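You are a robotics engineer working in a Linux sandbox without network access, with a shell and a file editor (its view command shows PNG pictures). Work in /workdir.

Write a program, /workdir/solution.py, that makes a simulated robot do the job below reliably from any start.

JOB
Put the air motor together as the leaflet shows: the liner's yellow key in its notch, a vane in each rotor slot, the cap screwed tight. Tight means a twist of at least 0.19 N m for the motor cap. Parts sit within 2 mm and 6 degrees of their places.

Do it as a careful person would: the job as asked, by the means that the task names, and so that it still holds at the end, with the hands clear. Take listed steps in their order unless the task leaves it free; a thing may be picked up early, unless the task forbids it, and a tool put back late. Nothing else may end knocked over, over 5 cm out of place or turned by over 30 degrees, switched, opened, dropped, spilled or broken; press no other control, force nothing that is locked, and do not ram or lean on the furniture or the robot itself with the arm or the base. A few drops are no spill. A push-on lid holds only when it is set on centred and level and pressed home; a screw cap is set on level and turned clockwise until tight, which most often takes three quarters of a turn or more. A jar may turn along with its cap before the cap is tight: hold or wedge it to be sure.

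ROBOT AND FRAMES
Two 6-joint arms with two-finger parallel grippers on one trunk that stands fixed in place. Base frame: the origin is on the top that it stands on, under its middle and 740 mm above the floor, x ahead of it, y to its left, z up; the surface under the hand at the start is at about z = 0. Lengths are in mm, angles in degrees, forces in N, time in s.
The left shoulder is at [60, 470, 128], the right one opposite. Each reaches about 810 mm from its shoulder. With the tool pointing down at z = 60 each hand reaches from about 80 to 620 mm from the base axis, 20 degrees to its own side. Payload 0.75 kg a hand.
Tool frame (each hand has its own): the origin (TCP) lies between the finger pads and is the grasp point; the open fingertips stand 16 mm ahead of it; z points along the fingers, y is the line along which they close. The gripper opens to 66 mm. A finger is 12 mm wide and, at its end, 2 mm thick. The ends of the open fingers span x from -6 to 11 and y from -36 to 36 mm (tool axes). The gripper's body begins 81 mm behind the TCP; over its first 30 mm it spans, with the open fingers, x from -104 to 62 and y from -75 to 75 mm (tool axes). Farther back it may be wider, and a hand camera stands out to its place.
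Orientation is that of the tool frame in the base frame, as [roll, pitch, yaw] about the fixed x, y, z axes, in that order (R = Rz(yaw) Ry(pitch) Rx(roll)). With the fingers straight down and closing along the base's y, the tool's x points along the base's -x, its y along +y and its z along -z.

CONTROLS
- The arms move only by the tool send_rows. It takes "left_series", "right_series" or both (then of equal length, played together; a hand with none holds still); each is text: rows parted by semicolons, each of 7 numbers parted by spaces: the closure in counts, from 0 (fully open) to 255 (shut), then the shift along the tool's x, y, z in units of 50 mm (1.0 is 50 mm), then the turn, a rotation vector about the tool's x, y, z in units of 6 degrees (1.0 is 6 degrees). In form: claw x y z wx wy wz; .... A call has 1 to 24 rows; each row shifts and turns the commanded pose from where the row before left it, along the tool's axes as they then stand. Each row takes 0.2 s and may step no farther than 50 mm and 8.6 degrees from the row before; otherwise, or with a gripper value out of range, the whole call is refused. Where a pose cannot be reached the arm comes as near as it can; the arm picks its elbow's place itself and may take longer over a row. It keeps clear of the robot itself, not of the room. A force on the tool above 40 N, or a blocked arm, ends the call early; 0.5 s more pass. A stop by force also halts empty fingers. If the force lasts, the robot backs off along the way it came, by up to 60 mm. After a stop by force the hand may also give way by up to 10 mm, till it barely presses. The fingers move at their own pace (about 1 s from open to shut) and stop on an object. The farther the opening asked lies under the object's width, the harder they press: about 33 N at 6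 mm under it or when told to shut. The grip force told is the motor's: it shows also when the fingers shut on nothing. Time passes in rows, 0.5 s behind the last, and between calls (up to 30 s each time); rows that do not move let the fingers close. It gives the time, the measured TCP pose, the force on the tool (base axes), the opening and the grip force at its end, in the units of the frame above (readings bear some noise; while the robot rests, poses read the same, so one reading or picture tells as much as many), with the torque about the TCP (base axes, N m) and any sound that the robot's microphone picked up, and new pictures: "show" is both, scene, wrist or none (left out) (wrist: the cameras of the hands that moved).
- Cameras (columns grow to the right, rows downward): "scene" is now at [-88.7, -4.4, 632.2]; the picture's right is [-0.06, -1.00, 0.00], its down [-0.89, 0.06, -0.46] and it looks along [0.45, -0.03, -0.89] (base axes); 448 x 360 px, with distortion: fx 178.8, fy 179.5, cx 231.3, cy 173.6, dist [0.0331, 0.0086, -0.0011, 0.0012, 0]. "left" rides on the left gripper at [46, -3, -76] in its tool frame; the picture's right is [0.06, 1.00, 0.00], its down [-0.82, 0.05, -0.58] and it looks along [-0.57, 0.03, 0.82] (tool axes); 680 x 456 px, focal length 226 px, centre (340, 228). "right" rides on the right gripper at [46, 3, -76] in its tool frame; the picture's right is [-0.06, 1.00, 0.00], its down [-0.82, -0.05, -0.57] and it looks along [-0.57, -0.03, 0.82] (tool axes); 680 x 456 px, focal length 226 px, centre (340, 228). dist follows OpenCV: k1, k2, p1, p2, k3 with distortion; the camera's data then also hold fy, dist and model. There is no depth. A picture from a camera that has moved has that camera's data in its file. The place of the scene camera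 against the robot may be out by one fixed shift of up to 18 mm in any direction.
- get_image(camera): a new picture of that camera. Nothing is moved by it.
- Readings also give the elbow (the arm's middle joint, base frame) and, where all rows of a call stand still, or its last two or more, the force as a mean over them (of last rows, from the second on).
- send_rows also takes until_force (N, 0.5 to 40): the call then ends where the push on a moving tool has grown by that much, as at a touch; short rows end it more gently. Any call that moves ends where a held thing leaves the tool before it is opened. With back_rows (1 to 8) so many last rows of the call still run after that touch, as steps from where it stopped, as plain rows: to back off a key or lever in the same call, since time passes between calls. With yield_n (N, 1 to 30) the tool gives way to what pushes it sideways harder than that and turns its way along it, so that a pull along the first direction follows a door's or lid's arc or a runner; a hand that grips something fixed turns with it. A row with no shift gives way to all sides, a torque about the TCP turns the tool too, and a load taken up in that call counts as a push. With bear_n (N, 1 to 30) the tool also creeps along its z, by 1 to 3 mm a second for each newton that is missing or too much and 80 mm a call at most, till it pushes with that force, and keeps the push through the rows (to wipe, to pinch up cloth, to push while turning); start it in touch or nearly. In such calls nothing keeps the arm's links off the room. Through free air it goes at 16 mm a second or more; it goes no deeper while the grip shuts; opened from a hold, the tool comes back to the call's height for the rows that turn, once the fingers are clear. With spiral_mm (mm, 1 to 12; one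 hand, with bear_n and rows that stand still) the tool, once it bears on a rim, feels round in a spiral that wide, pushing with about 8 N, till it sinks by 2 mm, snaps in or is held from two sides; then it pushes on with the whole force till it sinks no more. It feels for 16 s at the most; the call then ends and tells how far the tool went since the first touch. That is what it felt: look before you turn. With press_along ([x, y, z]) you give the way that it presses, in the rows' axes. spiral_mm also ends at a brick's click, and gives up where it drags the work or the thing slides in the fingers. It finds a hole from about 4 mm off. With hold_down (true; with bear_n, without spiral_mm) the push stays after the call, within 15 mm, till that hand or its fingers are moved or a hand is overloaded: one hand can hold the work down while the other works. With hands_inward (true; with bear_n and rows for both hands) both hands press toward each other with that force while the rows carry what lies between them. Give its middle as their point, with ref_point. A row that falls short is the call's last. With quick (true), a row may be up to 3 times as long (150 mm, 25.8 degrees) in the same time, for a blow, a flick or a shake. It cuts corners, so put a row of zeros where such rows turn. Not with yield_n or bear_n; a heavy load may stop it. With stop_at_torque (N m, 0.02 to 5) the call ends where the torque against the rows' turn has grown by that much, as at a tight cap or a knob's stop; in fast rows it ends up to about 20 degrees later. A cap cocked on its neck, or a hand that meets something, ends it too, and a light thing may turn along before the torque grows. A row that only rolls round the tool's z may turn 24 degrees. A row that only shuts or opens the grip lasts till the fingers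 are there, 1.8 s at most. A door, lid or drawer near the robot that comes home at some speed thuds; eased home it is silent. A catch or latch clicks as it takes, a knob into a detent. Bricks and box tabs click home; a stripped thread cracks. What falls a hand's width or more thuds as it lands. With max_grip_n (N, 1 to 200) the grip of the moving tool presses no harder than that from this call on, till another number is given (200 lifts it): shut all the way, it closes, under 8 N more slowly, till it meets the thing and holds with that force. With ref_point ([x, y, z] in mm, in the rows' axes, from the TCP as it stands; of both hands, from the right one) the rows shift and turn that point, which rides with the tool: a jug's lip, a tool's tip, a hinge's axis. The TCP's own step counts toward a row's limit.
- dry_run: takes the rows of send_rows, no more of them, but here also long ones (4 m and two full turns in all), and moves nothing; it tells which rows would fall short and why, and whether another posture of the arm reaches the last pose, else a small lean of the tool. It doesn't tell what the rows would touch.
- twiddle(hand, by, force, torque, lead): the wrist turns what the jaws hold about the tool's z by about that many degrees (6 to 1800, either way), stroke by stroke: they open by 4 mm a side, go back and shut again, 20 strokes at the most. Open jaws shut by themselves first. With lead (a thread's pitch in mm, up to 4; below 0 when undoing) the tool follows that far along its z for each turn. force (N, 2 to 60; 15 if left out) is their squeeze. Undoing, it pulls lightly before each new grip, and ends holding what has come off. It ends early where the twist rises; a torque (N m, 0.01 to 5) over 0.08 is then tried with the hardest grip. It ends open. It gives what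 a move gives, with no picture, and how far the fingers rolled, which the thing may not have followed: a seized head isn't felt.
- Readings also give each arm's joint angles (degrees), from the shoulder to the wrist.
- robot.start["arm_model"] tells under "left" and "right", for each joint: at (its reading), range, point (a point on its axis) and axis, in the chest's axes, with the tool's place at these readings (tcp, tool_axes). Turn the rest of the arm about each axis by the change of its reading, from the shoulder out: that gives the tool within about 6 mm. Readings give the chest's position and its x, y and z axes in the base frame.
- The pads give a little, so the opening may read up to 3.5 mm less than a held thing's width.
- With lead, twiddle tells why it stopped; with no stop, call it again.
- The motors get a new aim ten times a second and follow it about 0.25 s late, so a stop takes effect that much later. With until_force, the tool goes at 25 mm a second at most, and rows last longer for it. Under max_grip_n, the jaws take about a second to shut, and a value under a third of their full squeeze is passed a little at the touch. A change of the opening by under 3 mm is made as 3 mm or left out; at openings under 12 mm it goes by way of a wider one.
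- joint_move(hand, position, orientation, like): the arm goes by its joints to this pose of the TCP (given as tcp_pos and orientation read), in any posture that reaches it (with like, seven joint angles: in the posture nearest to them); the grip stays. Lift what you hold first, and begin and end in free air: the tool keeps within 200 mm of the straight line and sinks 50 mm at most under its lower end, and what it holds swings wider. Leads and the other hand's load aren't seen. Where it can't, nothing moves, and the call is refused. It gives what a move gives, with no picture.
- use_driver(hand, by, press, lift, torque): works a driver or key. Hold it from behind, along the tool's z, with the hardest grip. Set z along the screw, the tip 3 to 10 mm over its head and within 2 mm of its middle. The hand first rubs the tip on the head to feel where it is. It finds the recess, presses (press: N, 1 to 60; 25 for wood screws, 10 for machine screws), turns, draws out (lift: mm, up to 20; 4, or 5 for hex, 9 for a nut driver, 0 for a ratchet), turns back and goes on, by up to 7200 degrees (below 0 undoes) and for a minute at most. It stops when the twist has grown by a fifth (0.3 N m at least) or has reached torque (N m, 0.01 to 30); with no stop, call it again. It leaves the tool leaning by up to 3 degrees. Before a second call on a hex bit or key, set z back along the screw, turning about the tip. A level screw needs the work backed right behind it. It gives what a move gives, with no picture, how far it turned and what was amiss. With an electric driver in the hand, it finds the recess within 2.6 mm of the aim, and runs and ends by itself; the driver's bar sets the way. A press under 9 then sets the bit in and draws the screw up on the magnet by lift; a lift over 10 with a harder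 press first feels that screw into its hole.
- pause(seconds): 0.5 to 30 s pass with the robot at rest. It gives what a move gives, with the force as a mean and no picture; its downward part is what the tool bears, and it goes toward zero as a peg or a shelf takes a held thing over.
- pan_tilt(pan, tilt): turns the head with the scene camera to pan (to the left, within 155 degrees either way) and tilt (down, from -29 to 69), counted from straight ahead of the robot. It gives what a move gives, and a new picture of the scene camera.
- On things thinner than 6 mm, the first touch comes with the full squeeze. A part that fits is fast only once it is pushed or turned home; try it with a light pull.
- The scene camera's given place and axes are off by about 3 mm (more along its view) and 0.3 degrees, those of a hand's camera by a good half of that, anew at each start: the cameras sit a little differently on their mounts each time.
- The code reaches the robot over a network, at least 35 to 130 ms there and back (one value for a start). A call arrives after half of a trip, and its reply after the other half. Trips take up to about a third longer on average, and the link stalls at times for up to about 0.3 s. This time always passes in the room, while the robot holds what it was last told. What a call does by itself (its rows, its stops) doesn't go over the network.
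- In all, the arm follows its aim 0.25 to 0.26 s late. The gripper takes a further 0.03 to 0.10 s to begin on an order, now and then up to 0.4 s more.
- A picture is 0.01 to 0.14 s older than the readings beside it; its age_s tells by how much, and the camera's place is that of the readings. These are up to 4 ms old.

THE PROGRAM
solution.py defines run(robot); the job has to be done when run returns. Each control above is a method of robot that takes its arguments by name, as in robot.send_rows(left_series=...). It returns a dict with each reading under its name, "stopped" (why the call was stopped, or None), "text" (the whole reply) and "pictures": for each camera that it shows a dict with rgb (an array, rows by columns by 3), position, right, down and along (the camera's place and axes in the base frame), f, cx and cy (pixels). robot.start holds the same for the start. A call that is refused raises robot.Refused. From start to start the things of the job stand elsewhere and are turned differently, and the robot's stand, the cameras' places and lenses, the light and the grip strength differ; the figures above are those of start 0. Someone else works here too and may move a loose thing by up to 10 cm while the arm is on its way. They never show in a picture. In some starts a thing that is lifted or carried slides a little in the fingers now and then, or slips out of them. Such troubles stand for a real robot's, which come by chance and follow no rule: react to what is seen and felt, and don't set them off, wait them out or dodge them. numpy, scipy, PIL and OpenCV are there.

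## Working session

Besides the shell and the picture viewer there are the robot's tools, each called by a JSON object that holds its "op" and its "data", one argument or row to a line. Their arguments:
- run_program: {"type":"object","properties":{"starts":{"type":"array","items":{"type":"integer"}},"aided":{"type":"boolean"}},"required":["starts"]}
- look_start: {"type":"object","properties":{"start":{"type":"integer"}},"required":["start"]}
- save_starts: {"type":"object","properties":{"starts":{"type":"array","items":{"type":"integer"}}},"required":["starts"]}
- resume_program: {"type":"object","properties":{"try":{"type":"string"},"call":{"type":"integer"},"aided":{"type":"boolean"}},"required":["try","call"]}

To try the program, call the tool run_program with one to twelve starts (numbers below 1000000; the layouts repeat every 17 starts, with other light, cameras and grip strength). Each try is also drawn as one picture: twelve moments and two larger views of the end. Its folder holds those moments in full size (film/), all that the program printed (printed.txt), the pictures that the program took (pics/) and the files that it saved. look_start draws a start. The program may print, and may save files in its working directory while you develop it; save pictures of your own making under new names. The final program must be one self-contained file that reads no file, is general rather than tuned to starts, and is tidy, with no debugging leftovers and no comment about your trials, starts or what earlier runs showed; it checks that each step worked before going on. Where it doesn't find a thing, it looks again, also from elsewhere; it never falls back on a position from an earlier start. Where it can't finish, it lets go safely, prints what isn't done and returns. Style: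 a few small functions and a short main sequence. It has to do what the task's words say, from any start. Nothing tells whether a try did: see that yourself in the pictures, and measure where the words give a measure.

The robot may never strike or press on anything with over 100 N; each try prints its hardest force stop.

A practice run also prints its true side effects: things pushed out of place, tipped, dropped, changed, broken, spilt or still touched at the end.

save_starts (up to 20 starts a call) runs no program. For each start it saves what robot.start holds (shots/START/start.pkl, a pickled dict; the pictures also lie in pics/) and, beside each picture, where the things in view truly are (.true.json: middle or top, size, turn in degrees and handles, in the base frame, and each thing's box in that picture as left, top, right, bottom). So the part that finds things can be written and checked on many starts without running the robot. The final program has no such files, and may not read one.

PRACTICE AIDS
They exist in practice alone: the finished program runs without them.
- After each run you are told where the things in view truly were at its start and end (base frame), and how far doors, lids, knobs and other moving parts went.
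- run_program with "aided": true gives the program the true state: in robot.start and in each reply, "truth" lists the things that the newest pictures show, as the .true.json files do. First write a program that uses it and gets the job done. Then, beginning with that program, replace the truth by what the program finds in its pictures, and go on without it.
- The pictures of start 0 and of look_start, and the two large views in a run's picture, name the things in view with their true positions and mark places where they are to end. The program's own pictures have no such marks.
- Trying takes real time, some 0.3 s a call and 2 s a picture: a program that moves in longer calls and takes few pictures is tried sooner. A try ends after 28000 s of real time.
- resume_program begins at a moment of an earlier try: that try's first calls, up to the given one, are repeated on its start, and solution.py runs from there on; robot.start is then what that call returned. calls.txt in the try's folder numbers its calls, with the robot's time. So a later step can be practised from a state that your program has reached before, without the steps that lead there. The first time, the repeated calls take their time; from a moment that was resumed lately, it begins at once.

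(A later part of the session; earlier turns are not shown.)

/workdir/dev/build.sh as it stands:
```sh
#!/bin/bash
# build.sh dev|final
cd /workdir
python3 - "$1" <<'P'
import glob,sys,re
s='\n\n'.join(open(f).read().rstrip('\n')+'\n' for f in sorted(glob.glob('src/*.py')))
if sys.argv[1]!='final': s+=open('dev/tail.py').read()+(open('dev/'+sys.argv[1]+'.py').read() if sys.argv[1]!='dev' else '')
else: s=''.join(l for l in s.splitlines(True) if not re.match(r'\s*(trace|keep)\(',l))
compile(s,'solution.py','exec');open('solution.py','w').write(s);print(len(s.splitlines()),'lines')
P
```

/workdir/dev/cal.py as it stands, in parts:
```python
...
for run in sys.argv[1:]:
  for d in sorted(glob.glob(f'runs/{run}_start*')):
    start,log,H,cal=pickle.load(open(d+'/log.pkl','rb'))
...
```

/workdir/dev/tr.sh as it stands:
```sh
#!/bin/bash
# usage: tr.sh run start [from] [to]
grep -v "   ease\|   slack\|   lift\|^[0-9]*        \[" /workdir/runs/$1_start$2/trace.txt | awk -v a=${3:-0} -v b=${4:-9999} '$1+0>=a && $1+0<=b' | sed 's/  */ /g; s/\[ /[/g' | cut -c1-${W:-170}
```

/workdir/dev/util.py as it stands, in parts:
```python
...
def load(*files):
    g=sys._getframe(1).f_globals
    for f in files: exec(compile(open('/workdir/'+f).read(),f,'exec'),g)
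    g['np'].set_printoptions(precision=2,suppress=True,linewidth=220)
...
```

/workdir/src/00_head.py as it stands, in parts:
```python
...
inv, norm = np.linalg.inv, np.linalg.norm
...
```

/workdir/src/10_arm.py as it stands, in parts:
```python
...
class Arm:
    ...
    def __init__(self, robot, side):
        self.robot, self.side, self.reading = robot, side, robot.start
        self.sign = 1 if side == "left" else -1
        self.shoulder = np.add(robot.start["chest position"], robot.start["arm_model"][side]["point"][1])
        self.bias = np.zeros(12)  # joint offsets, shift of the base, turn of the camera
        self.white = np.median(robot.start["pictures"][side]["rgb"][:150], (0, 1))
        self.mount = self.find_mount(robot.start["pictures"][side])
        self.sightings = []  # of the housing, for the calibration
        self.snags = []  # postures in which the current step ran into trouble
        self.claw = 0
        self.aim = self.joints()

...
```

View /workdir/view/a.png

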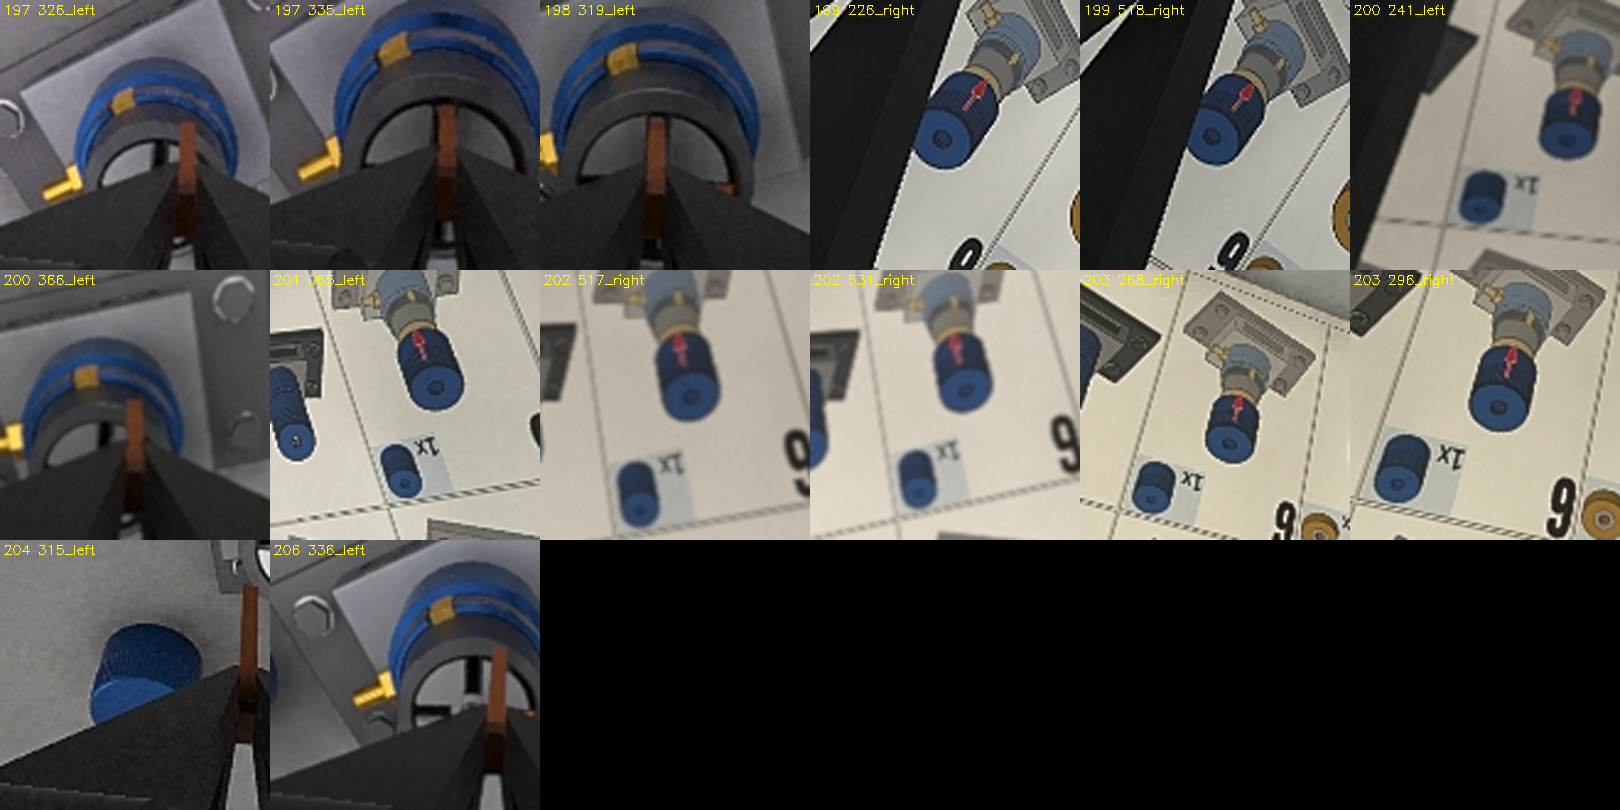

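```bash
cd /workdir && cat runs/039_start205/pics/652_right.json; cat > dev/inside.py <<'P'
"""inside.py RUN [starts]: for each try, the look after the last vane was let go, and the look at the seated plate"""
import sys,glob,json,cv2,numpy as np,os
H={}
for s,xy in {195:(145,0),196:(245,0),197:(245,0),198:(245,50),199:(245,0),200:(345,50),201:(245,50),202:(245,-100),203:(295,-100),204:(345,-50),205:(345,50),206:(295,0)}.items(): H[s%17]=xy
if os.path.exists('dev/housings.json'): H.update({int(k):v for k,v in json.load(open('dev/housings.json')).items()})
run=sys.argv[1];ims=[]
for d in sorted(glob.glob(f'runs/{run}_start*'),key=lambda d:int(d.split('start')[1])):
    s=int(d.split('start')[1])
    if len(sys.argv)>2 and str(s) not in sys.argv[2:]: continue
    fs=sorted(glob.glob(d+'/pics/*.png'),key=lambda f:int(os.path.basename(f).split('_')[0]));P=np.array([*H[s%17],92.]);c=[]
    for f,g in zip(fs,fs[1:]):
        if 'scene' in f or 'scene' not in g: continue
        j=json.load(open(f[:-3]+'json'));v=P-j['position']
        if np.linalg.norm(v)<175: c.append((f,int(j['cx']+j['f']*(v@j['right'])/(v@j['along'])),int(j['cy']+j['f']*(v@j['down'])/(v@j['along']))))
    for f,cx,cy in c[5:6]:
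        im=cv2.copyMakeBorder(cv2.imread(f),200,200,200,200,cv2.BORDER_CONSTANT)
        a=cv2.resize(im[cy+200-75:cy+200+75,cx+200-75:cx+200+75],(390,390),interpolation=cv2.INTER_CUBIC)
        cv2.putText(a,f'{s} {os.path.basename(f)[:-4]} of {len(c)}',(3,14),0,0.5,(0,255,255),1);ims.append(a)
while len(ims)%4: ims.append(np.zeros_like(ims[0]))
cv2.imwrite('view/a.png',np.vstack([np.hstack(ims[i:i+4]) for i in range(0,len(ims),4)]))
P
python3 dev/inside.py 039
```

```text
{"position": [304.0, -6.0, 215.8], "right": [-0.8227, 0.5665, 0.0477], "down": [0.3532, 0.4436, 0.8238], "along": [0.4454, 0.6946, -0.5649], "f": 226.0, "cx": 340.0, "cy": 228.0, "age_s": 0.043}
```

View /workdir/view/a.png

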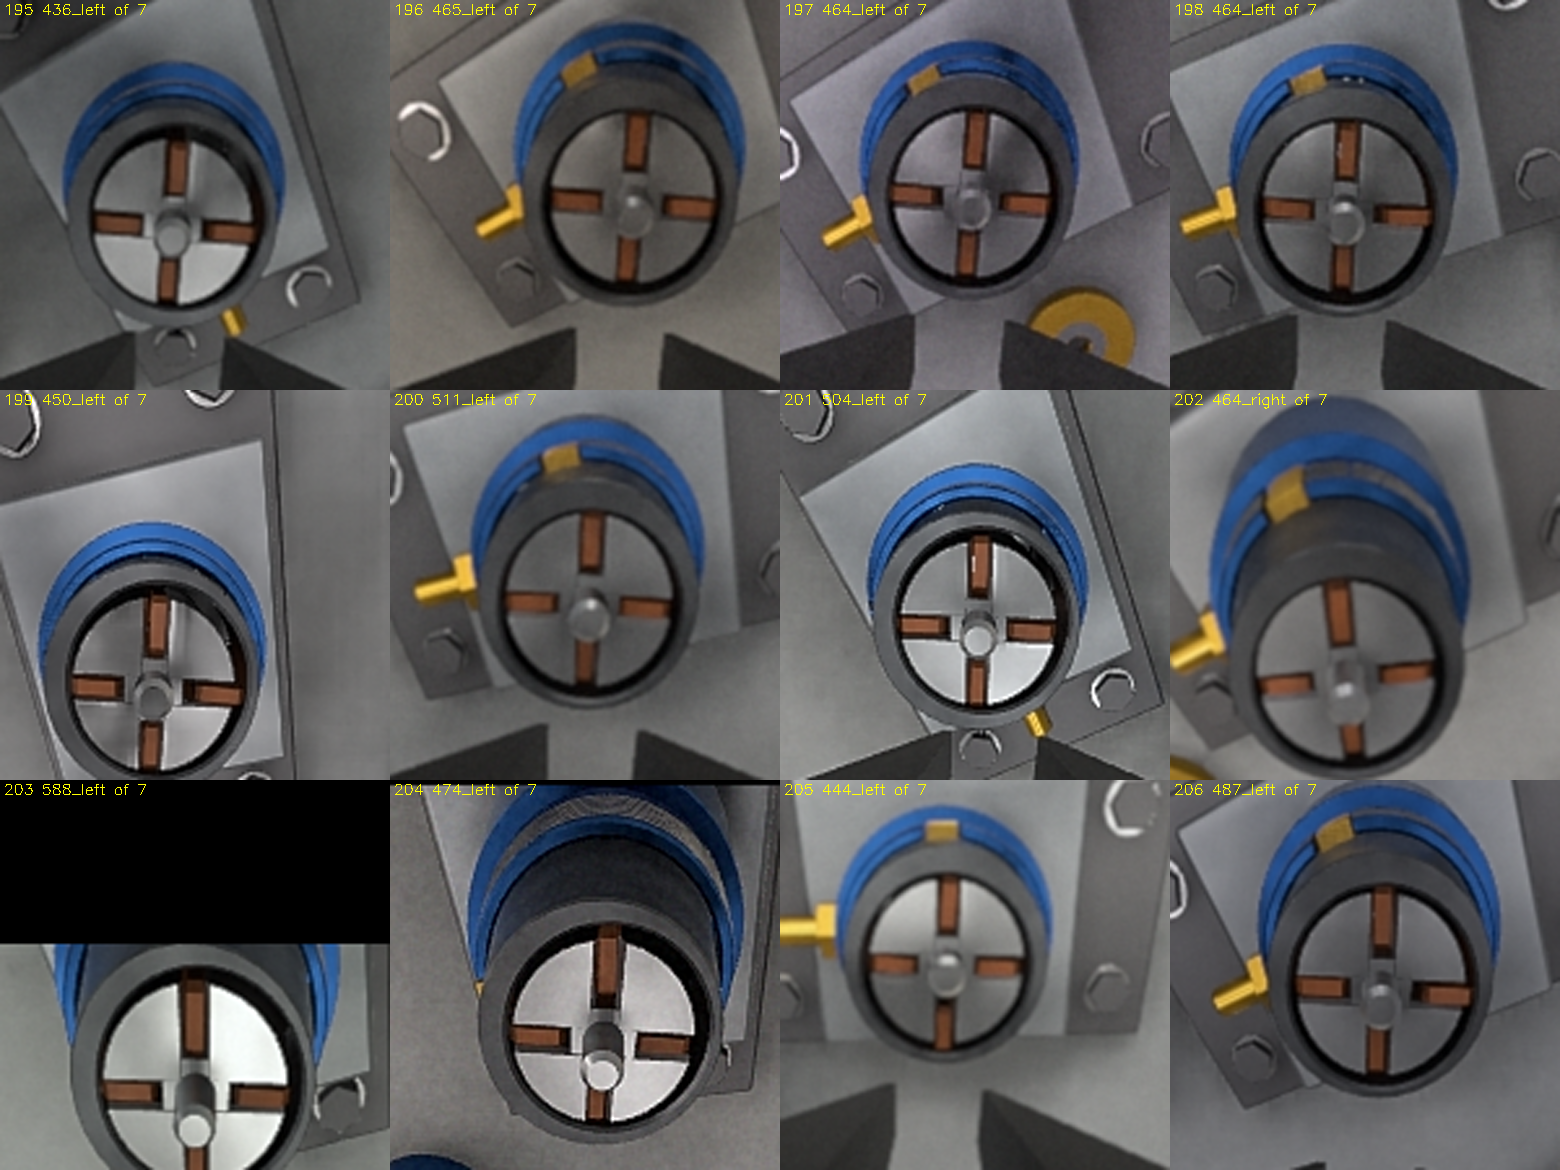

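```bash
cd /workdir && dev/build.sh dev && cat dev/sum.py && grep -n "twist" runs/034_start*/trace.txt | head -12 | cut -c1-420
```

```text
1444 lines
import sys,re,glob,numpy as np
def vec(s): return np.array(re.search(r'\[([^\]]*)\]',s).group(1).split(),float)
for d in sorted(glob.glob(f'/workdir/runs/{sys.argv[1]}_start*'),key=lambda d:int(d.split('start')[1])):
    if len(sys.argv)>2 and d.split('start')[1] not in sys.argv[2:]: continue
    L=[re.sub(' +',' ',l.strip()) for l in open(d+'/trace.txt')];out=[];gates=[];done=[];insp=[];low=[]
    for l in L:
        w=l.split()
        if len(w)<2 or not w[0].isdigit(): 
            if 'Error' in l: out.append(l)
            continue
        k=w[1];l2=l.replace('end plate','plate');w=l2.split()
        if k=='TROUBLE': out.append(l)
        if k=='above' and np.hypot(*vec(l)[:2])>2.2: out.append(l)
        if k=='REFUSED': out.append(l)
        if k=='WIGGLE': out.append(l)
        if k=='gate': g=vec(l);gates.append(f'{np.hypot(*g[:2]):.1f}'+('!' if np.linalg.norm(g[3:])>2.5 else '')+(f'z{g[2]:.0f}' if abs(g[2])>2 else ''))
        if k=='done': done.append(f"{w[2][0]}{w[3]}/{w[5]}");gates.append('|')
        if k=='inspect': insp.append(f'{w[2][0]}{vec(l).max():.2f}')
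        if k=='sight' and float(w[3])<.55: low.append(f'{w[0]}:sight {w[2]} {w[3]}')
        if k=='held':
            g=vec(l)
            if np.linalg.norm(g[:3])>1.5 or np.linalg.norm(g[3:])>2.2: out.append(f'{w[0]} slip {w[2]} {w[3]} {g.round(1)}')
            elif float(w[3])<.5 and w[2]!='vane': low.append(f'{w[0]}:held {w[2]} {w[3]}')
        if k in('housing','rotor') and float(w[2])<.45: low.append(f'{w[0]}:{k} {w[2]}')
        if k=='tight': out.append(f'{w[0]} tight stroke {w[2]} {vec(l)[-6:]}')
    print('==',d.split('/')[-1],L[-1],'| insp',*insp,'\n  gates',*gates,'\n  done',*done)
    if low: print('  low',', '.join(low))
    for o in out: print('  ',o[:150])
```

{"op": "run_program", "data": {
  "starts": [207,208,209,210,211,212,213,214,215,216,217,218],
  "aided": true
}}

```text
start 207: the program ran to its end; ended at 802 s after 708 calls; force stops 0; side effects: none; picture: runs/040_start207/film.png
truly, at the start (base frame, mm): slotted rotor middle [165.0, 287.0, 27.0], turned -98.0 degrees; rotor vane middle [274.0, 266.0, 21.0], turned -4.0 degrees; rotor vane middle [271.0, 230.0, 21.0], turned -4.0 degrees; rotor vane middle [268.0, 194.0, 21.0], turned -4.0 degrees; rotor vane middle [265.0, 158.0, 21.0], turned -4.0 degrees; cylinder liner middle [423.0, 28.0, 17.0], turned 101.0 degrees; brass end plate middle [424.0, -190.0, 5.0], turned 179.0 degrees; motor cap middle [132.0, -346.0, 22.0], turned 150.0 degrees; vane block middle [272.0, 246.0, 8.0], turned -94.0 degrees; torch middle [665.0, -470.0, 22.0], turned -105.0 degrees; leaflet middle [635.0, 95.0, 133.0], turned -86.0 degrees
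truly, at the end (base frame, mm): slotted rotor middle [295.0, 0.0, 79.0], turned -107.0 degrees; rotor vane middle [284.0, 4.0, 79.0], turned -18.0 degrees; rotor vane middle [307.0, -4.0, 79.0], turned -17.0 degrees; rotor vane middle [291.0, -11.0, 79.0], turned -108.0 degrees; rotor vane middle [299.0, 12.0, 79.0], turned -108.0 degrees; cylinder liner middle [294.0, 0.0, 79.0], turned -91.0 degrees; motor cap middle [295.0, 0.0, 89.0], turned 154.0 degrees; vane block middle [275.0, 251.0, 8.0], turned -93.0 degrees; notebook middle [625.0, 480.0, 7.0], turned -84.0 degrees; torch middle [665.0, -470.0, 22.0], turned -105.0 degrees
Trouble: the vane does not go in.
The air motor is together and its cap is tight.

start 208: the program ran to its end; ended at 145 s after 81 calls; force stops 8, the hardest at 154 N; side effects: none; picture: runs/040_start208/film.png
truly, at the start (base frame, mm): slotted rotor middle [244.0, -9.0, 27.0], turned -23.0 degrees; rotor vane middle [283.0, 151.0, 21.0], turned -28.0 degrees; rotor vane middle [266.0, 119.0, 21.0], turned -28.0 degrees; rotor vane middle [249.0, 88.0, 21.0], turned -28.0 degrees; rotor vane middle [232.0, 56.0, 21.0], turned -28.0 degrees; cylinder liner middle [305.0, -244.0, 17.0], turned -145.0 degrees; brass end plate middle [372.0, -40.0, 5.0], turned 87.0 degrees; motor cap middle [85.0, -75.0, 22.0], turned 102.0 degrees; vane block middle [273.0, 133.0, 8.0], turned -118.0 degrees; leaflet middle [538.0, 8.0, 133.0], turned -84.0 degrees; notebook middle [525.0, 380.0, 7.0], turned -84.0 degrees
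truly, at the end (base frame, mm): slotted rotor middle [244.0, -9.0, 27.0], turned -23.0 degrees; rotor vane middle [266.0, 119.0, 21.0], turned -28.0 degrees; cylinder liner middle [305.0, -244.0, 17.0], turned -145.0 degrees; brass end plate middle [372.0, -40.0, 5.0], turned 87.0 degrees; motor cap middle [85.0, -75.0, 22.0], turned 102.0 degrees; notebook middle [525.0, 380.0, 7.0], turned -84.0 degrees; vane block middle [273.0, 133.0, 8.0], turned -118.0 degrees; torch middle [565.0, -570.0, 22.0], turned -105.0 degrees
Trouble: the left arm was stopped (left hand): the force on the tool passed its limit at 154 N (the readings are from after the stop); the commanded pose is now the measured one.
Trouble: the left arm was stopped (left hand): the force on the tool passed its limit at 105 N (the readings are from after the stop); the commanded pose is now the measured one.
Trouble: the left arm was stopped (left hand): the force on the tool passed its limit at 111 N (the readings are from after the stop); the commanded pose is now the measured one.
Trouble: the left arm was stopped (left hand): the force on the tool passed its limit at 107 N (the readings are from after the stop); the commanded pose is now the measured one.
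Trouble: the left arm was stopped (left hand): the force on the tool passed its limit at 102 N (the readings are from after the stop); the commanded pose is now the measured one.
Trouble: the left arm was stopped (left hand): the force on the tool passed its limit at 117 N (the readings are from after the stop); the commanded pose is now the measured one.
Trouble: the left arm was stopped (left hand): the force on the tool passed its limit at 104 N (the readings are from after the stop); the commanded pose is now the measured one.
Trouble: the left arm was stopped (left hand): the force on the tool passed its limit at 108 N (the readings are from after the stop); the commanded pose is now the measured one.
Not done: fit the rotor, fit the liner, fit the vane, fit the vane, fit the vane, fit the vane, fit the end plate, fit the cap, screw the cap tight, draw the hands back.

start 209: the program ran to its end; ended at 745 s after 664 calls; force stops 0; side effects: none; picture: runs/040_start209/film.png
truly, at the start (base frame, mm): slotted rotor middle [279.0, 244.0, 27.0], turned -103.0 degrees; cylinder liner middle [196.0, -361.0, 17.0], turned -84.0 degrees; brass end plate middle [179.0, -71.0, 5.0], turned -18.0 degrees; motor cap middle [30.0, 103.0, 22.0], turned 80.0 degrees; torch middle [565.0, -420.0, 22.0], turned -105.0 degrees; notebook middle [525.0, 530.0, 7.0], turned -84.0 degrees; vane block middle [189.0, 235.0, 8.0], turned -76.0 degrees; masking tape middle [565.0, -820.0, 13.0], turned -90.0 degrees
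truly, at the end (base frame, mm): slotted rotor middle [195.0, 50.0, 79.0], turned -123.0 degrees; brass end plate middle [195.0, 51.0, 101.0], turned -4.0 degrees; motor cap middle [195.0, 50.0, 89.0], turned -56.0 degrees; vane block middle [195.0, 233.0, 8.0], turned -78.0 degrees; torch middle [565.0, -420.0, 22.0], turned -105.0 degrees; notebook middle [525.0, 530.0, 7.0], turned -84.0 degrees
The air motor is together and its cap is tight.

start 210: the program ran to its end; ended at 787 s after 707 calls; force stops 0; side effects: none; picture: runs/040_start210/film.png
truly, at the start (base frame, mm): slotted rotor middle [199.0, 95.0, 27.0], turned 108.0 degrees; rotor vane middle [293.0, 258.0, 21.0], turned 34.0 degrees; rotor vane middle [313.0, 228.0, 21.0], turned 34.0 degrees; rotor vane middle [333.0, 198.0, 21.0], turned 34.0 degrees; rotor vane middle [353.0, 168.0, 21.0], turned 34.0 degrees; cylinder liner middle [276.0, 62.0, 17.0], turned 50.0 degrees; brass end plate middle [173.0, -191.0, 5.0], turned 0.0 degrees; motor cap middle [185.0, -286.0, 22.0], turned 93.0 degrees; leaflet middle [503.0, -124.0, 133.0], turned -93.0 degrees; vane block middle [305.0, 241.0, 8.0], turned -56.0 degrees; notebook middle [625.0, 430.0, 7.0], turned -84.0 degrees
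truly, at the end (base frame, mm): slotted rotor middle [295.0, -50.0, 79.0], turned 74.0 degrees; rotor vane middle [292.0, -61.0, 79.0], turned -108.0 degrees; rotor vane middle [299.0, -37.0, 79.0], turned -109.0 degrees; rotor vane middle [284.0, -47.0, 79.0], turned -16.0 degrees; rotor vane middle [307.0, -53.0, 79.0], turned -16.0 degrees; cylinder liner middle [294.0, -50.0, 79.0], turned -88.0 degrees; brass end plate middle [295.0, -49.0, 101.0], turned -15.0 degrees; motor cap middle [295.0, -50.0, 89.0], turned 89.0 degrees; vane block middle [306.0, 241.0, 8.0], turned -56.0 degrees; leaflet middle [503.0, -124.0, 133.0], turned -93.0 degrees; notebook middle [625.0, 430.0, 7.0], turned -84.0 degrees; torch middle [665.0, -520.0, 22.0], turned -105.0 degrees
The air motor is together and its cap is tight.

start 211: the program ran to its end; ended at 997 s after 843 calls; force stops 0; side effects: none; picture: runs/040_start211/film.png
truly, at the start (base frame, mm): slotted rotor middle [404.0, 225.0, 27.0], turned 55.0 degrees; rotor vane middle [233.0, 177.0, 21.0], turned 9.0 degrees; rotor vane middle [239.0, 142.0, 21.0], turned 9.0 degrees; rotor vane middle [245.0, 106.0, 21.0], turned 9.0 degrees; rotor vane middle [250.0, 70.0, 21.0], turned 9.0 degrees; cylinder liner middle [384.0, -173.0, 17.0], turned 119.0 degrees; brass end plate middle [306.0, -349.0, 5.0], turned 13.0 degrees; motor cap middle [264.0, -50.0, 22.0], turned -98.0 degrees; vane block middle [237.0, 157.0, 8.0], turned -81.0 degrees; leaflet middle [623.0, -127.0, 133.0], turned -73.0 degrees
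truly, at the end (base frame, mm): slotted rotor middle [345.0, -50.0, 79.0], turned 80.0 degrees; rotor vane middle [357.0, -52.0, 79.0], turned -9.0 degrees; rotor vane middle [347.0, -37.0, 79.0], turned -100.0 degrees; rotor vane middle [343.0, -62.0, 79.0], turned -100.0 degrees; rotor vane middle [333.0, -48.0, 79.0], turned -10.0 degrees; cylinder liner middle [343.0, -50.0, 79.0], turned -89.0 degrees; brass end plate middle [345.0, -49.0, 101.0], turned 43.0 degrees; motor cap middle [345.0, -50.0, 89.0], turned -99.0 degrees; vane block middle [239.0, 155.0, 8.0], turned -81.0 degrees
Trouble: the left arm was stopped in row 5 (left hand): the held thing left the tool; the commanded pose is now the measured one.
Trouble: the rotor is not where it was.
Trouble: the rotor is not where it was.
The air motor is together and its cap is tight.

start 212: the program ran to its end; ended at 774 s after 695 calls; force stops 0; side effects: none; picture: runs/040_start212/film.png
truly, at the start (base frame, mm): slotted rotor middle [198.0, 199.0, 27.0], turned 5.0 degrees; cylinder liner middle [90.0, -160.0, 17.0], turned 170.0 degrees; brass end plate middle [200.0, -147.0, 5.0], turned 72.0 degrees; motor cap middle [260.0, -247.0, 22.0], turned -165.0 degrees; torch middle [515.0, -470.0, 22.0], turned -105.0 degrees; vane block middle [100.0, 260.0, 8.0], turned -101.0 degrees; notebook middle [475.0, 480.0, 7.0], turned -84.0 degrees; leaflet middle [496.0, 31.0, 133.0], turned -94.0 degrees
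truly, at the end (base frame, mm): slotted rotor middle [145.0, 0.0, 79.0], turned -27.0 degrees; rotor vane middle [135.0, 5.0, 79.0], turned -29.0 degrees; rotor vane middle [140.0, -10.0, 79.0], turned -117.0 degrees; rotor vane middle [151.0, 11.0, 79.0], turned 61.0 degrees; rotor vane middle [156.0, -6.0, 79.0], turned -27.0 degrees; cylinder liner middle [144.0, 0.0, 79.0], turned -90.0 degrees; brass end plate middle [145.0, 1.0, 101.0], turned 102.0 degrees; motor cap middle [145.0, 0.0, 89.0], turned -132.0 degrees; notebook middle [475.0, 480.0, 7.0], turned -84.0 degrees; torch middle [515.0, -470.0, 22.0], turned -105.0 degrees; vane block middle [100.0, 255.0, 8.0], turned -101.0 degrees
The air motor is together and its cap is tight.

start 213: the program ran to its end; ended at 858 s after 735 calls; force stops 0; side effects: none; picture: runs/040_start213/film.png
truly, at the start (base frame, mm): slotted rotor middle [132.0, 3.0, 27.0], turned -15.0 degrees; rotor vane middle [327.0, 285.0, 21.0], turned -3.0 degrees; rotor vane middle [325.0, 249.0, 21.0], turned -3.0 degrees; rotor vane middle [324.0, 213.0, 21.0], turned -3.0 degrees; rotor vane middle [322.0, 177.0, 21.0], turned -3.0 degrees; cylinder liner middle [214.0, 181.0, 17.0], turned 126.0 degrees; brass end plate middle [226.0, -345.0, 5.0], turned -38.0 degrees; motor cap middle [94.0, -146.0, 22.0], turned -67.0 degrees; vane block middle [326.0, 265.0, 8.0], turned -93.0 degrees; leaflet middle [607.0, 57.0, 133.0], turned -89.0 degrees
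truly, at the end (base frame, mm): slotted rotor middle [245.0, 0.0, 79.0], turned 150.0 degrees; rotor vane middle [255.0, -6.0, 79.0], turned -27.0 degrees; rotor vane middle [251.0, 11.0, 79.0], turned -120.0 degrees; rotor vane middle [235.0, 6.0, 79.0], turned -30.0 degrees; rotor vane middle [239.0, -11.0, 79.0], turned -120.0 degrees; cylinder liner middle [244.0, 0.0, 79.0], turned -90.0 degrees; brass end plate middle [245.0, 0.0, 101.0], turned -9.0 degrees; motor cap middle [245.0, 0.0, 89.0], turned -52.0 degrees; vane block middle [328.0, 269.0, 8.0], turned -92.0 degrees; notebook middle [575.0, 480.0, 7.0], turned -84.0 degrees; torch middle [615.0, -470.0, 22.0], turned -105.0 degrees
Trouble: the rotor is not where it was.
The air motor is together and its cap is tight.

start 214: the program ran to its end; ended at 705 s after 640 calls; force stops 0; side effects: none; picture: runs/040_start214/film.png
truly, at the start (base frame, mm): slotted rotor middle [334.0, 109.0, 27.0], turned -27.0 degrees; cylinder liner middle [138.0, 21.0, 17.0], turned 159.0 degrees; brass end plate middle [332.0, 8.0, 5.0], turned -1.0 degrees; motor cap middle [113.0, -235.0, 22.0], turned -28.0 degrees; torch middle [615.0, -470.0, 22.0], turned -105.0 degrees; notebook middle [575.0, 480.0, 7.0], turned -84.0 degrees; vane block middle [115.0, 258.0, 8.0], turned -99.0 degrees; leaflet middle [561.0, 2.0, 133.0], turned -86.0 degrees
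truly, at the end (base frame, mm): slotted rotor middle [245.0, 0.0, 79.0], turned -30.0 degrees; cylinder liner middle [244.0, 0.0, 79.0], turned -90.0 degrees; brass end plate middle [245.0, 0.0, 101.0], turned 15.0 degrees; motor cap middle [245.0, 0.0, 89.0], turned -26.0 degrees; vane block middle [117.0, 257.0, 8.0], turned -99.0 degrees; notebook middle [575.0, 480.0, 7.0], turned -84.0 degrees; torch middle [615.0, -470.0, 22.0], turned -105.0 degrees
The air motor is together and its cap is tight.

start 215: the program ran to its end; ended at 843 s after 765 calls; force stops 0; side effects: none; picture: runs/040_start215/film.png
truly, at the start (base frame, mm): slotted rotor middle [101.0, 123.0, 27.0], turned 143.0 degrees; rotor vane middle [252.0, 236.0, 21.0], turned 35.0 degrees; rotor vane middle [272.0, 206.0, 21.0], turned 35.0 degrees; rotor vane middle [293.0, 177.0, 21.0], turned 35.0 degrees; rotor vane middle [314.0, 147.0, 21.0], turned 35.0 degrees; cylinder liner middle [335.0, -30.0, 17.0], turned 65.0 degrees; brass end plate middle [264.0, -210.0, 5.0], turned 107.0 degrees; motor cap middle [194.0, -78.0, 22.0], turned -23.0 degrees; leaflet middle [559.0, 25.0, 133.0], turned -84.0 degrees; vane block middle [263.0, 219.0, 8.0], turned -55.0 degrees; notebook middle [575.0, 530.0, 7.0], turned -84.0 degrees
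truly, at the end (base frame, mm): slotted rotor middle [245.0, 50.0, 79.0], turned 160.0 degrees; brass end plate middle [244.0, 50.0, 101.0], turned 138.0 degrees; motor cap middle [245.0, 50.0, 89.0], turned 12.0 degrees; vane block middle [268.0, 215.0, 8.0], turned -54.0 degrees; notebook middle [575.0, 530.0, 7.0], turned -84.0 degrees; torch middle [615.0, -420.0, 22.0], turned -105.0 degrees
Trouble: the right arm was stopped in row 4 (right hand): the held thing left the tool; the commanded pose is now the measured one.
The air motor is together and its cap is tight.

start 216: the program ran to its end; ended at 751 s after 669 calls; force stops 0; side effects: none; picture: runs/040_start216/film.png
truly, at the start (base frame, mm): slotted rotor middle [336.0, 315.0, 27.0], turned 17.0 degrees; rotor vane middle [184.0, 310.0, 21.0], turned -5.0 degrees; rotor vane middle [181.0, 275.0, 21.0], turned -5.0 degrees; rotor vane middle [177.0, 239.0, 21.0], turned -5.0 degrees; cylinder liner middle [116.0, 36.0, 17.0], turned -154.0 degrees; brass end plate middle [115.0, -242.0, 5.0], turned 148.0 degrees; motor cap middle [337.0, -267.0, 22.0], turned -109.0 degrees; torch middle [615.0, -470.0, 22.0], turned -105.0 degrees; vane block middle [182.0, 291.0, 8.0], turned -95.0 degrees
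truly, at the end (base frame, mm): slotted rotor middle [245.0, 0.0, 79.0], turned -17.0 degrees; rotor vane middle [249.0, 12.0, 79.0], turned -109.0 degrees; rotor vane middle [256.0, -3.0, 79.0], turned -19.0 degrees; rotor vane middle [233.0, 4.0, 79.0], turned -17.0 degrees; rotor vane middle [241.0, -13.0, 79.0], turned -109.0 degrees; cylinder liner middle [243.0, 0.0, 79.0], turned -90.0 degrees; brass end plate middle [245.0, 1.0, 101.0], turned 148.0 degrees; motor cap middle [245.0, 0.0, 89.0], turned -44.0 degrees; vane block middle [184.0, 288.0, 8.0], turned -95.0 degrees; notebook middle [575.0, 480.0, 7.0], turned -84.0 degrees; torch middle [615.0, -470.0, 22.0], turned -105.0 degrees; leaflet middle [438.0, 18.0, 133.0], turned -97.0 degrees
The air motor is together and its cap is tight.

start 217: the program ran to its end; ended at 768 s after 685 calls; force stops 0; side effects: none; picture: runs/040_start217/film.png
truly, at the start (base frame, mm): slotted rotor middle [181.0, 113.0, 27.0], turned 59.0 degrees; rotor vane middle [298.0, 246.0, 21.0], turned -12.0 degrees; rotor vane middle [291.0, 210.0, 21.0], turned -12.0 degrees; rotor vane middle [283.0, 175.0, 21.0], turned -12.0 degrees; rotor vane middle [276.0, 140.0, 21.0], turned -12.0 degrees; cylinder liner middle [422.0, 129.0, 17.0], turned 121.0 degrees; brass end plate middle [379.0, -162.0, 5.0], turned 82.0 degrees; motor cap middle [463.0, -31.0, 22.0], turned -107.0 degrees; vane block middle [294.0, 226.0, 8.0], turned -102.0 degrees; leaflet middle [631.0, 16.0, 133.0], turned -88.0 degrees
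truly, at the end (base frame, mm): slotted rotor middle [345.0, 50.0, 79.0], turned 73.0 degrees; rotor vane middle [349.0, 62.0, 79.0], turned -107.0 degrees; rotor vane middle [356.0, 47.0, 79.0], turned -17.0 degrees; rotor vane middle [342.0, 39.0, 79.0], turned -105.0 degrees; rotor vane middle [334.0, 54.0, 79.0], turned -18.0 degrees; cylinder liner middle [344.0, 50.0, 79.0], turned -90.0 degrees; brass end plate middle [345.0, 50.0, 101.0], turned 98.0 degrees; motor cap middle [345.0, 50.0, 89.0], turned -87.0 degrees; vane block middle [298.0, 229.0, 8.0], turned -103.0 degrees
The air motor is together and its cap is tight.

start 218: the program ran to its end; ended at 900 s after 818 calls; force stops 0; side effects: none; picture: runs/040_start218/film.png
truly, at the start (base frame, mm): slotted rotor middle [375.0, 217.0, 27.0], turned 169.0 degrees; cylinder liner middle [102.0, -71.0, 17.0], turned 54.0 degrees; brass end plate middle [258.0, -217.0, 5.0], turned -113.0 degrees; motor cap middle [322.0, -48.0, 22.0], turned 145.0 degrees; torch middle [615.0, -420.0, 22.0], turned -105.0 degrees; leaflet middle [552.0, 117.0, 133.0], turned -81.0 degrees; vane block middle [124.0, 229.0, 8.0], turned -94.0 degrees; notebook middle [575.0, 530.0, 7.0], turned -84.0 degrees
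truly, at the end (base frame, mm): brass end plate middle [245.0, 51.0, 101.0], turned -111.0 degrees; motor cap middle [245.0, 50.0, 89.0], turned 160.0 degrees; vane block middle [124.0, 230.0, 8.0], turned -93.0 degrees; notebook middle [575.0, 530.0, 7.0], turned -84.0 degrees; torch middle [615.0, -420.0, 22.0], turned -105.0 degrees; leaflet middle [552.0, 117.0, 133.0], turned -81.0 degrees
Trouble: the liner does not go in.
Trouble: the right arm was stopped in row 7 (right hand): the held thing left the tool; the commanded pose is now the measured one.
The air motor is together and its cap is tight.
```

View /workdir/runs/040_start208/film.png

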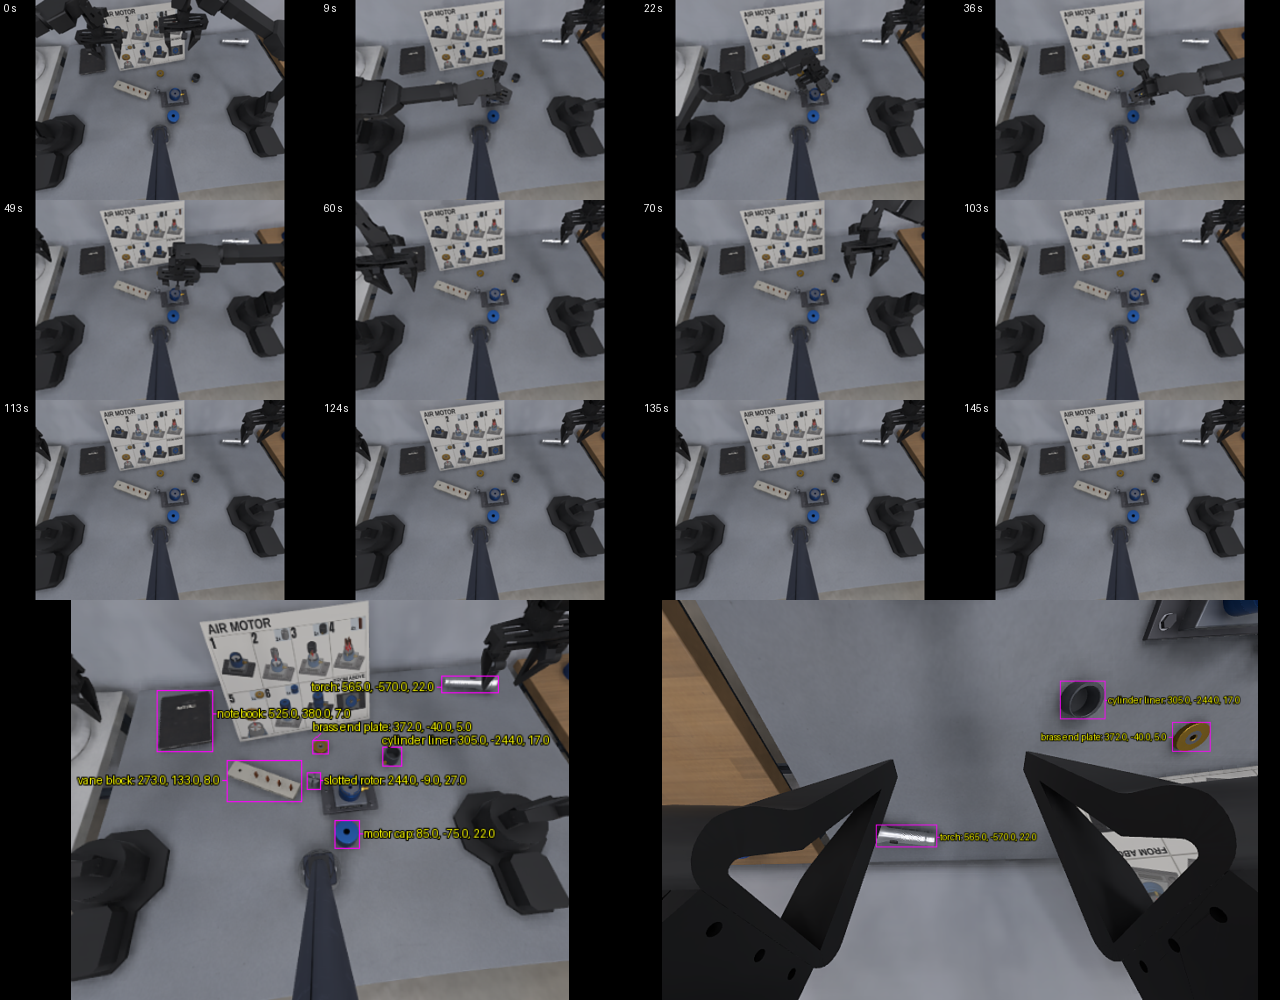

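```bash
cd /workdir && W=200 dev/tr.sh 040 208 | head -70; cat runs/040_start208/calls.txt | sed -n 30,50p; cat dev/tail.py
```

```text
50 pick_out cap 0.92 [84. -75. 0.] 0 0
50 pick_out end plate 0.96 [372. -40. 0.] 0 0
50 pick_out vane block 0.88 [275. 133. 0.] 152 0
50 pick_out liner 0.88 [307. -247. 0.] 180 0
50 [556. -516. 0.] -0.19 0.59
50 [684. -316. 0.] -0.08 0.51
50 [524. -608. 0.] -0.06 0.58
50 [684. -372. 0.] 0.04 0.38
50 [684. -264. 0.] -0.09 0.55
50 [524. -568. 0.] -0.11 0.6
50 [652. -572. 0.] -0.17 0.54
50 [664. -236. 0.] -0.05 0.59
50 [660. 316. 0.] -0.02 0.54
50 [596. -544. 0.] -0.21 0.6
50 [692. 360. 0.] 0.03 0.39
50 [660. 252. 0.] 0.04 0.4
50 [660. 392. 0.] -0.02 0.58
50 [684. 448. 0.] 0.14 0.29
50 pick_out rotor 0.14 [690.14 459.02 1.83] 15 36
50 vanes [0.03 0.03 0.64 0.67 0.64 0.64]
52 TROUBLE the left arm was stopped (left hand): the force on the tool passed its limit at 154 N (the readings are from after the stop); the commanded pose is now the measured one
54 in place [0.93 0.92 0.94 0.87]
56 TROUBLE the left arm was stopped (left hand): the force on the tool passed its limit at 105 N (the readings are from after the stop); the commanded pose is now the measured one
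58 in place [0.93 0.91 0.94 0.87]
60 TROUBLE the left arm was stopped (left hand): the force on the tool passed its limit at 111 N (the readings are from after the stop); the commanded pose is now the measured one
62 in place [0.93 0.91 0.94 0.87]
64 TROUBLE the left arm was stopped (left hand): the force on the tool passed its limit at 107 N (the readings are from after the stop); the commanded pose is now the measured one
66 in place [0.93 0.92 0.94 0.87]
68 TROUBLE the left arm was stopped (left hand): the force on the tool passed its limit at 102 N (the readings are from after the stop); the commanded pose is now the measured one
70 in place [0.93 0.92 0.94 0.88]
72 TROUBLE the left arm was stopped (left hand): the force on the tool passed its limit at 117 N (the readings are from after the stop); the commanded pose is now the measured one
74 in place [0.94 0.91 0.94 0.87]
76 TROUBLE the left arm was stopped (left hand): the force on the tool passed its limit at 104 N (the readings are from after the stop); the commanded pose is now the measured one
78 in place [0.93 0.92 0.94 0.88]
80 TROUBLE the left arm was stopped (left hand): the force on the tool passed its limit at 108 N (the readings are from after the stop); the commanded pose is now the measured one
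81 end 353 robot 94
30 49.0 s send_rows
31 51.1 s joint_move
32 52.7 s joint_move
33 53.5 s send_rows
34 54.9 s joint_move
35 55.7 s send_rows
36 57.0 s joint_move
37 57.8 s send_rows
38 59.1 s joint_move
39 59.9 s send_rows
40 61.6 s joint_move
41 63.3 s joint_move
42 64.1 s send_rows
43 65.5 s joint_move
44 66.3 s send_rows
45 67.6 s joint_move
46 68.4 s send_rows
47 69.6 s joint_move
48 70.5 s send_rows
49 72.2 s joint_move
50 72.3 s get_image


# ---- development only
import pickle, time, traceback
np.set_printoptions(precision=2, suppress=True, linewidth=220)
U = np.array([1, 1, 1, 57.3, 57.3, 57.3]); LOG = []; STATE = {}
def trace(*a):
    with open('trace.txt', 'a') as f: print(STATE.get('n', 0), *a, file=f)
def keep(bench): STATE['bench'] = bench
def shown(arm, tag, items, look=False):
    if True:
        r = arm.reading | arm.robot.get_image(camera=arm.side) if look else arm.reading; t = r.get('truth', []); B = STATE['bench']
        LOG.append([arm.side, tag, {k: v for k, v in r.items() if k != 'pictures'} | {'pictures': {arm.side: dict(r['pictures'][arm.side], rgb=cv2.imencode('.png', r['pictures'][arm.side]['rgb'])[1])}},
                    [(s.name, p) for s, p in items], [(t.shape.name, t.pose) for t in B.things()], STATE.get('n', 0)])
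    key = {'rotor': 'slotted', 'vane': 'vane', 'end plate': 'plate'}.get(items[0][0].name, items[0][0].name) if items else 'zzz'
    c = items[0][1][:3, 3] if items else None
    t = [x for x in t if key in x['name']]
    if items and key == 'vane': t = sorted([x for x in t if 'block' not in x['name']], key=lambda x: norm(np.array(x['centre'][:2]) - c[:2]))[:1] + [x for x in t if 'block' in x['name']]
    return ' '.join(f"T{[int(v) for v in x['centre']]} y{x['yaw']:.0f} t{x['tilt']}" for x in t)
class Counted:
    def __init__(s, r): s.r = r; s.start = r.start; s.Refused = r.Refused
    def __getattr__(s, k):
        def call(**a):
            STATE['n'] = STATE.get('n', 0) + 1
            t = time.time()
            try: return getattr(s.r, k)(**a)
            finally: STATE['t'] = STATE.get('t', 0) + time.time() - t
        return call
_run = run
def run(robot):
    t = time.time()
    try: _run(Counted(robot))
    except Exception: trace(traceback.format_exc()); raise
    finally:
        B = STATE['bench']; trace('end', round(time.time() - t), 'robot', round(STATE['t']))
        pickle.dump((robot.start, LOG, B.housing.pose, [(A.bias, A.mount) for A in B.arms]), open('log.pkl', 'wb'))
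```

```bash
cd /workdir && ls dev; cat dev/reach.py | head -40; cat dev/util.py; cat src/45_survey.py | grep -n "trace\|keep"
```

```text
build.sh
cal.py
cnt.py
crops.py
drop.py
final_039.py
fing.py
fing2.py
fit1.py
gate.py
hmodel.py
inside.py
insp.py
jm.py
key.py
kin.py
off.py
pl.py
pmodel.py
q.py
q169.py
q2.py
reach.py
refuse.py
rot.py
rot2.py
rot3.py
sab.py
show.py
src_026
src_034
sum.py
t1.py
t2.py
t3.py
t4.py
t5.py
tail.py
tq.py
tr.sh
under.py
under2.py
util.py
vane.py
z.py
from util import *
load('src/00_head.py','src/10_arm.py','src/20_see.py','src/30_shapes.py','src/40_calib.py','src/45_survey.py','src/50_plan.py','src/60_work.py')
def trace(*a): pass
import os
def bench_for(s):
    start=pickle.load(open(f'shots/{s}/start.pkl','rb'))
    T={t['name']:t for t in json.load(open(glob.glob(f'/workdir/shots/{s}/pics/*scene*.true.json')[0]))['things']}
    B=Bench(Fake(start))
    f=f'/tmp/H{s}.npy'
    if not os.path.exists(f):
        p=start['pictures']['scene'];v=View(p,camera_pose(p),np.median(p['rgb'][100:200,140:300],(0,1)))
        guesses=[shift(x,y)@turn(2,yaw*DEG) for x in (150,250,350,450) for y in (-200,-100,0,100,200) for yaw in (0,)]
        np.save(f,best_match(HOUSING,guesses,grid(50,4),[v],1.0)[1])
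    B.housing.pose=np.load(f)
    for th,n,dy in ((B.rotor,'slotted rotor',0),(B.liner,'cylinder liner',90),(B.plate,'brass end plate',0),(B.cap,'motor cap',0),(B.block,'vane block',90)):
        t=T[n];th.pose=shift(*t['centre'][:2])@turn(2,(t['yaw']+dy)*DEG)
        if t.get('tilt'): th.pose=shift(*t['centre'][:2],17)@turn(1,90*DEG)@shift(z=-26.5)
    for v,p in zip(B.vanes,(B.block.pose@POCKETS)[:4]): v.pose=p
    cov=np.zeros(CELLS.shape[:2],bool)
    for n,t in T.items():
        if n.split()[-1] in('leaflet','torch','notebook','tape'):
            q=carry(inv(shift(*t['centre'][:2])@turn(2,t['yaw']*DEG)),CELLS);cov|=(np.abs(q[...,0])<t['size'][0]/2+8)&(np.abs(q[...,1])<t['size'][1]/2+8)
    for y in(470,-470): cov|=norm(CELLS-[60,y,0],axis=-1)<70
    cov|=CELLS[...,0]<-40
    B.heights=np.minimum(45+1.5*depth(cov),280)*cov
    for A in B.arms: A.aim=A.solve(shift(300,420*A.sign,270)@downward(0))
    return B
if __name__=='__main__':
  for s in range(17):
    B=bench_for(s);out=[];t0=time.time()
    for th in B.parts:
        try:
            goals=lambda _:seats(B,th);p=plan(B,th,th.pose,goals)
            if p.effort>AWKWARD:
                mv=stopovers(B,th,goals);p=plan(B,th,th.pose,lambda q:mv@q);th.arm,th.held=p.arm,inv(p.grip);th.pose=best_goal(B,th,mv@p.pose);th.arm=None;out.append(f'[relay {p.effort:.1f}{p.arm.side[0]} {middle(th)}]');p=plan(B,th,th.pose,goals)
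            g=p.pose@p.grip
            out.append(f"{p.effort:.1f}{p.arm.side[0]}{np.arcsin(-g[2,0])/DEG:.0f}")
            th.arm,th.held=p.arm,inv(p.grip);th.pose=best_goal(B,th,seats(B,th));th.arm=None
        except Trouble as e: out.append('XXX');th.pose=seats(B,th)[0]
        B.fitted.append(th)
import sys,pickle,json,glob,time
sys.path.insert(0,'/workdir')
from tile import tile
def load(*files):
    g=sys._getframe(1).f_globals
    for f in files: exec(compile(open('/workdir/'+f).read(),f,'exec'),g)
    g['np'].set_printoptions(precision=2,suppress=True,linewidth=220)
class Fake:
    def __init__(s,start): s.start=start
def draw(view,items,box=None,scale=3,rgb=None,label='',G=None):
    import numpy as np,cv2
    g=G or sys._getframe(1).f_globals
    pts=[]
    for shape,pose,others in items:
        rows=g['visible_edges'](shape,pose,view,others);P=g['carry'](pose,rows[:,:3]);sp,n=view.normals(P,rows[:,3:6]@pose[:3,:3].T)
        ok=view.free[view.pixels(sp)]>0
        if ok.any():
            o,st=view.seek(sp[ok],n[ok],rows[ok,6:],1.5);pts.append(np.c_[sp[ok],(st>.025)&(np.abs(o)<.9)])
    pts=np.vstack(pts) if pts else np.zeros((0,3))
    if rgb is None: rgb=view.rgb
    if box is None or len(box)==2:
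        w,h=box or (200,150);c=(pts[:,:2].min(0)+pts[:,:2].max(0))/2 if len(pts) else np.array([340,150])
        box=(int(np.clip(c[0]-w/2,0,rgb.shape[1]-w)),int(np.clip(c[1]-h/2,0,rgb.shape[0]-h)),w,h)
    x,y,w,h=box
    im=cv2.resize((255*(rgb[y:y+h,x:x+w,::-1]/255.)**.8).astype(np.uint8),None,fx=scale,fy=scale,interpolation=cv2.INTER_CUBIC)
    for u,v,k in pts: cv2.circle(im,tuple(np.int32(((np.array([u-x,v-y])+.5)*scale-.5)*8)),8,(0,255,0) if k else (0,0,255),-1,16,3)
    cv2.putText(im,label,(4,14),0,.5,(0,255,255),1);return im
97:        trace('still', shape.name, round(score, 2))
105:            trace('     ', spot, round(score, 2), round(around, 2))
109:    trace('pick_out', shape.name, round(best, 2), *([] if found is None else [found[:3, 3], round(heading(found) / DEG), round(tilt(found) / DEG)]))
121:        trace('vanes', np.array([m[0] for m in matches]))
158:    trace('in place', np.array(scores))
```

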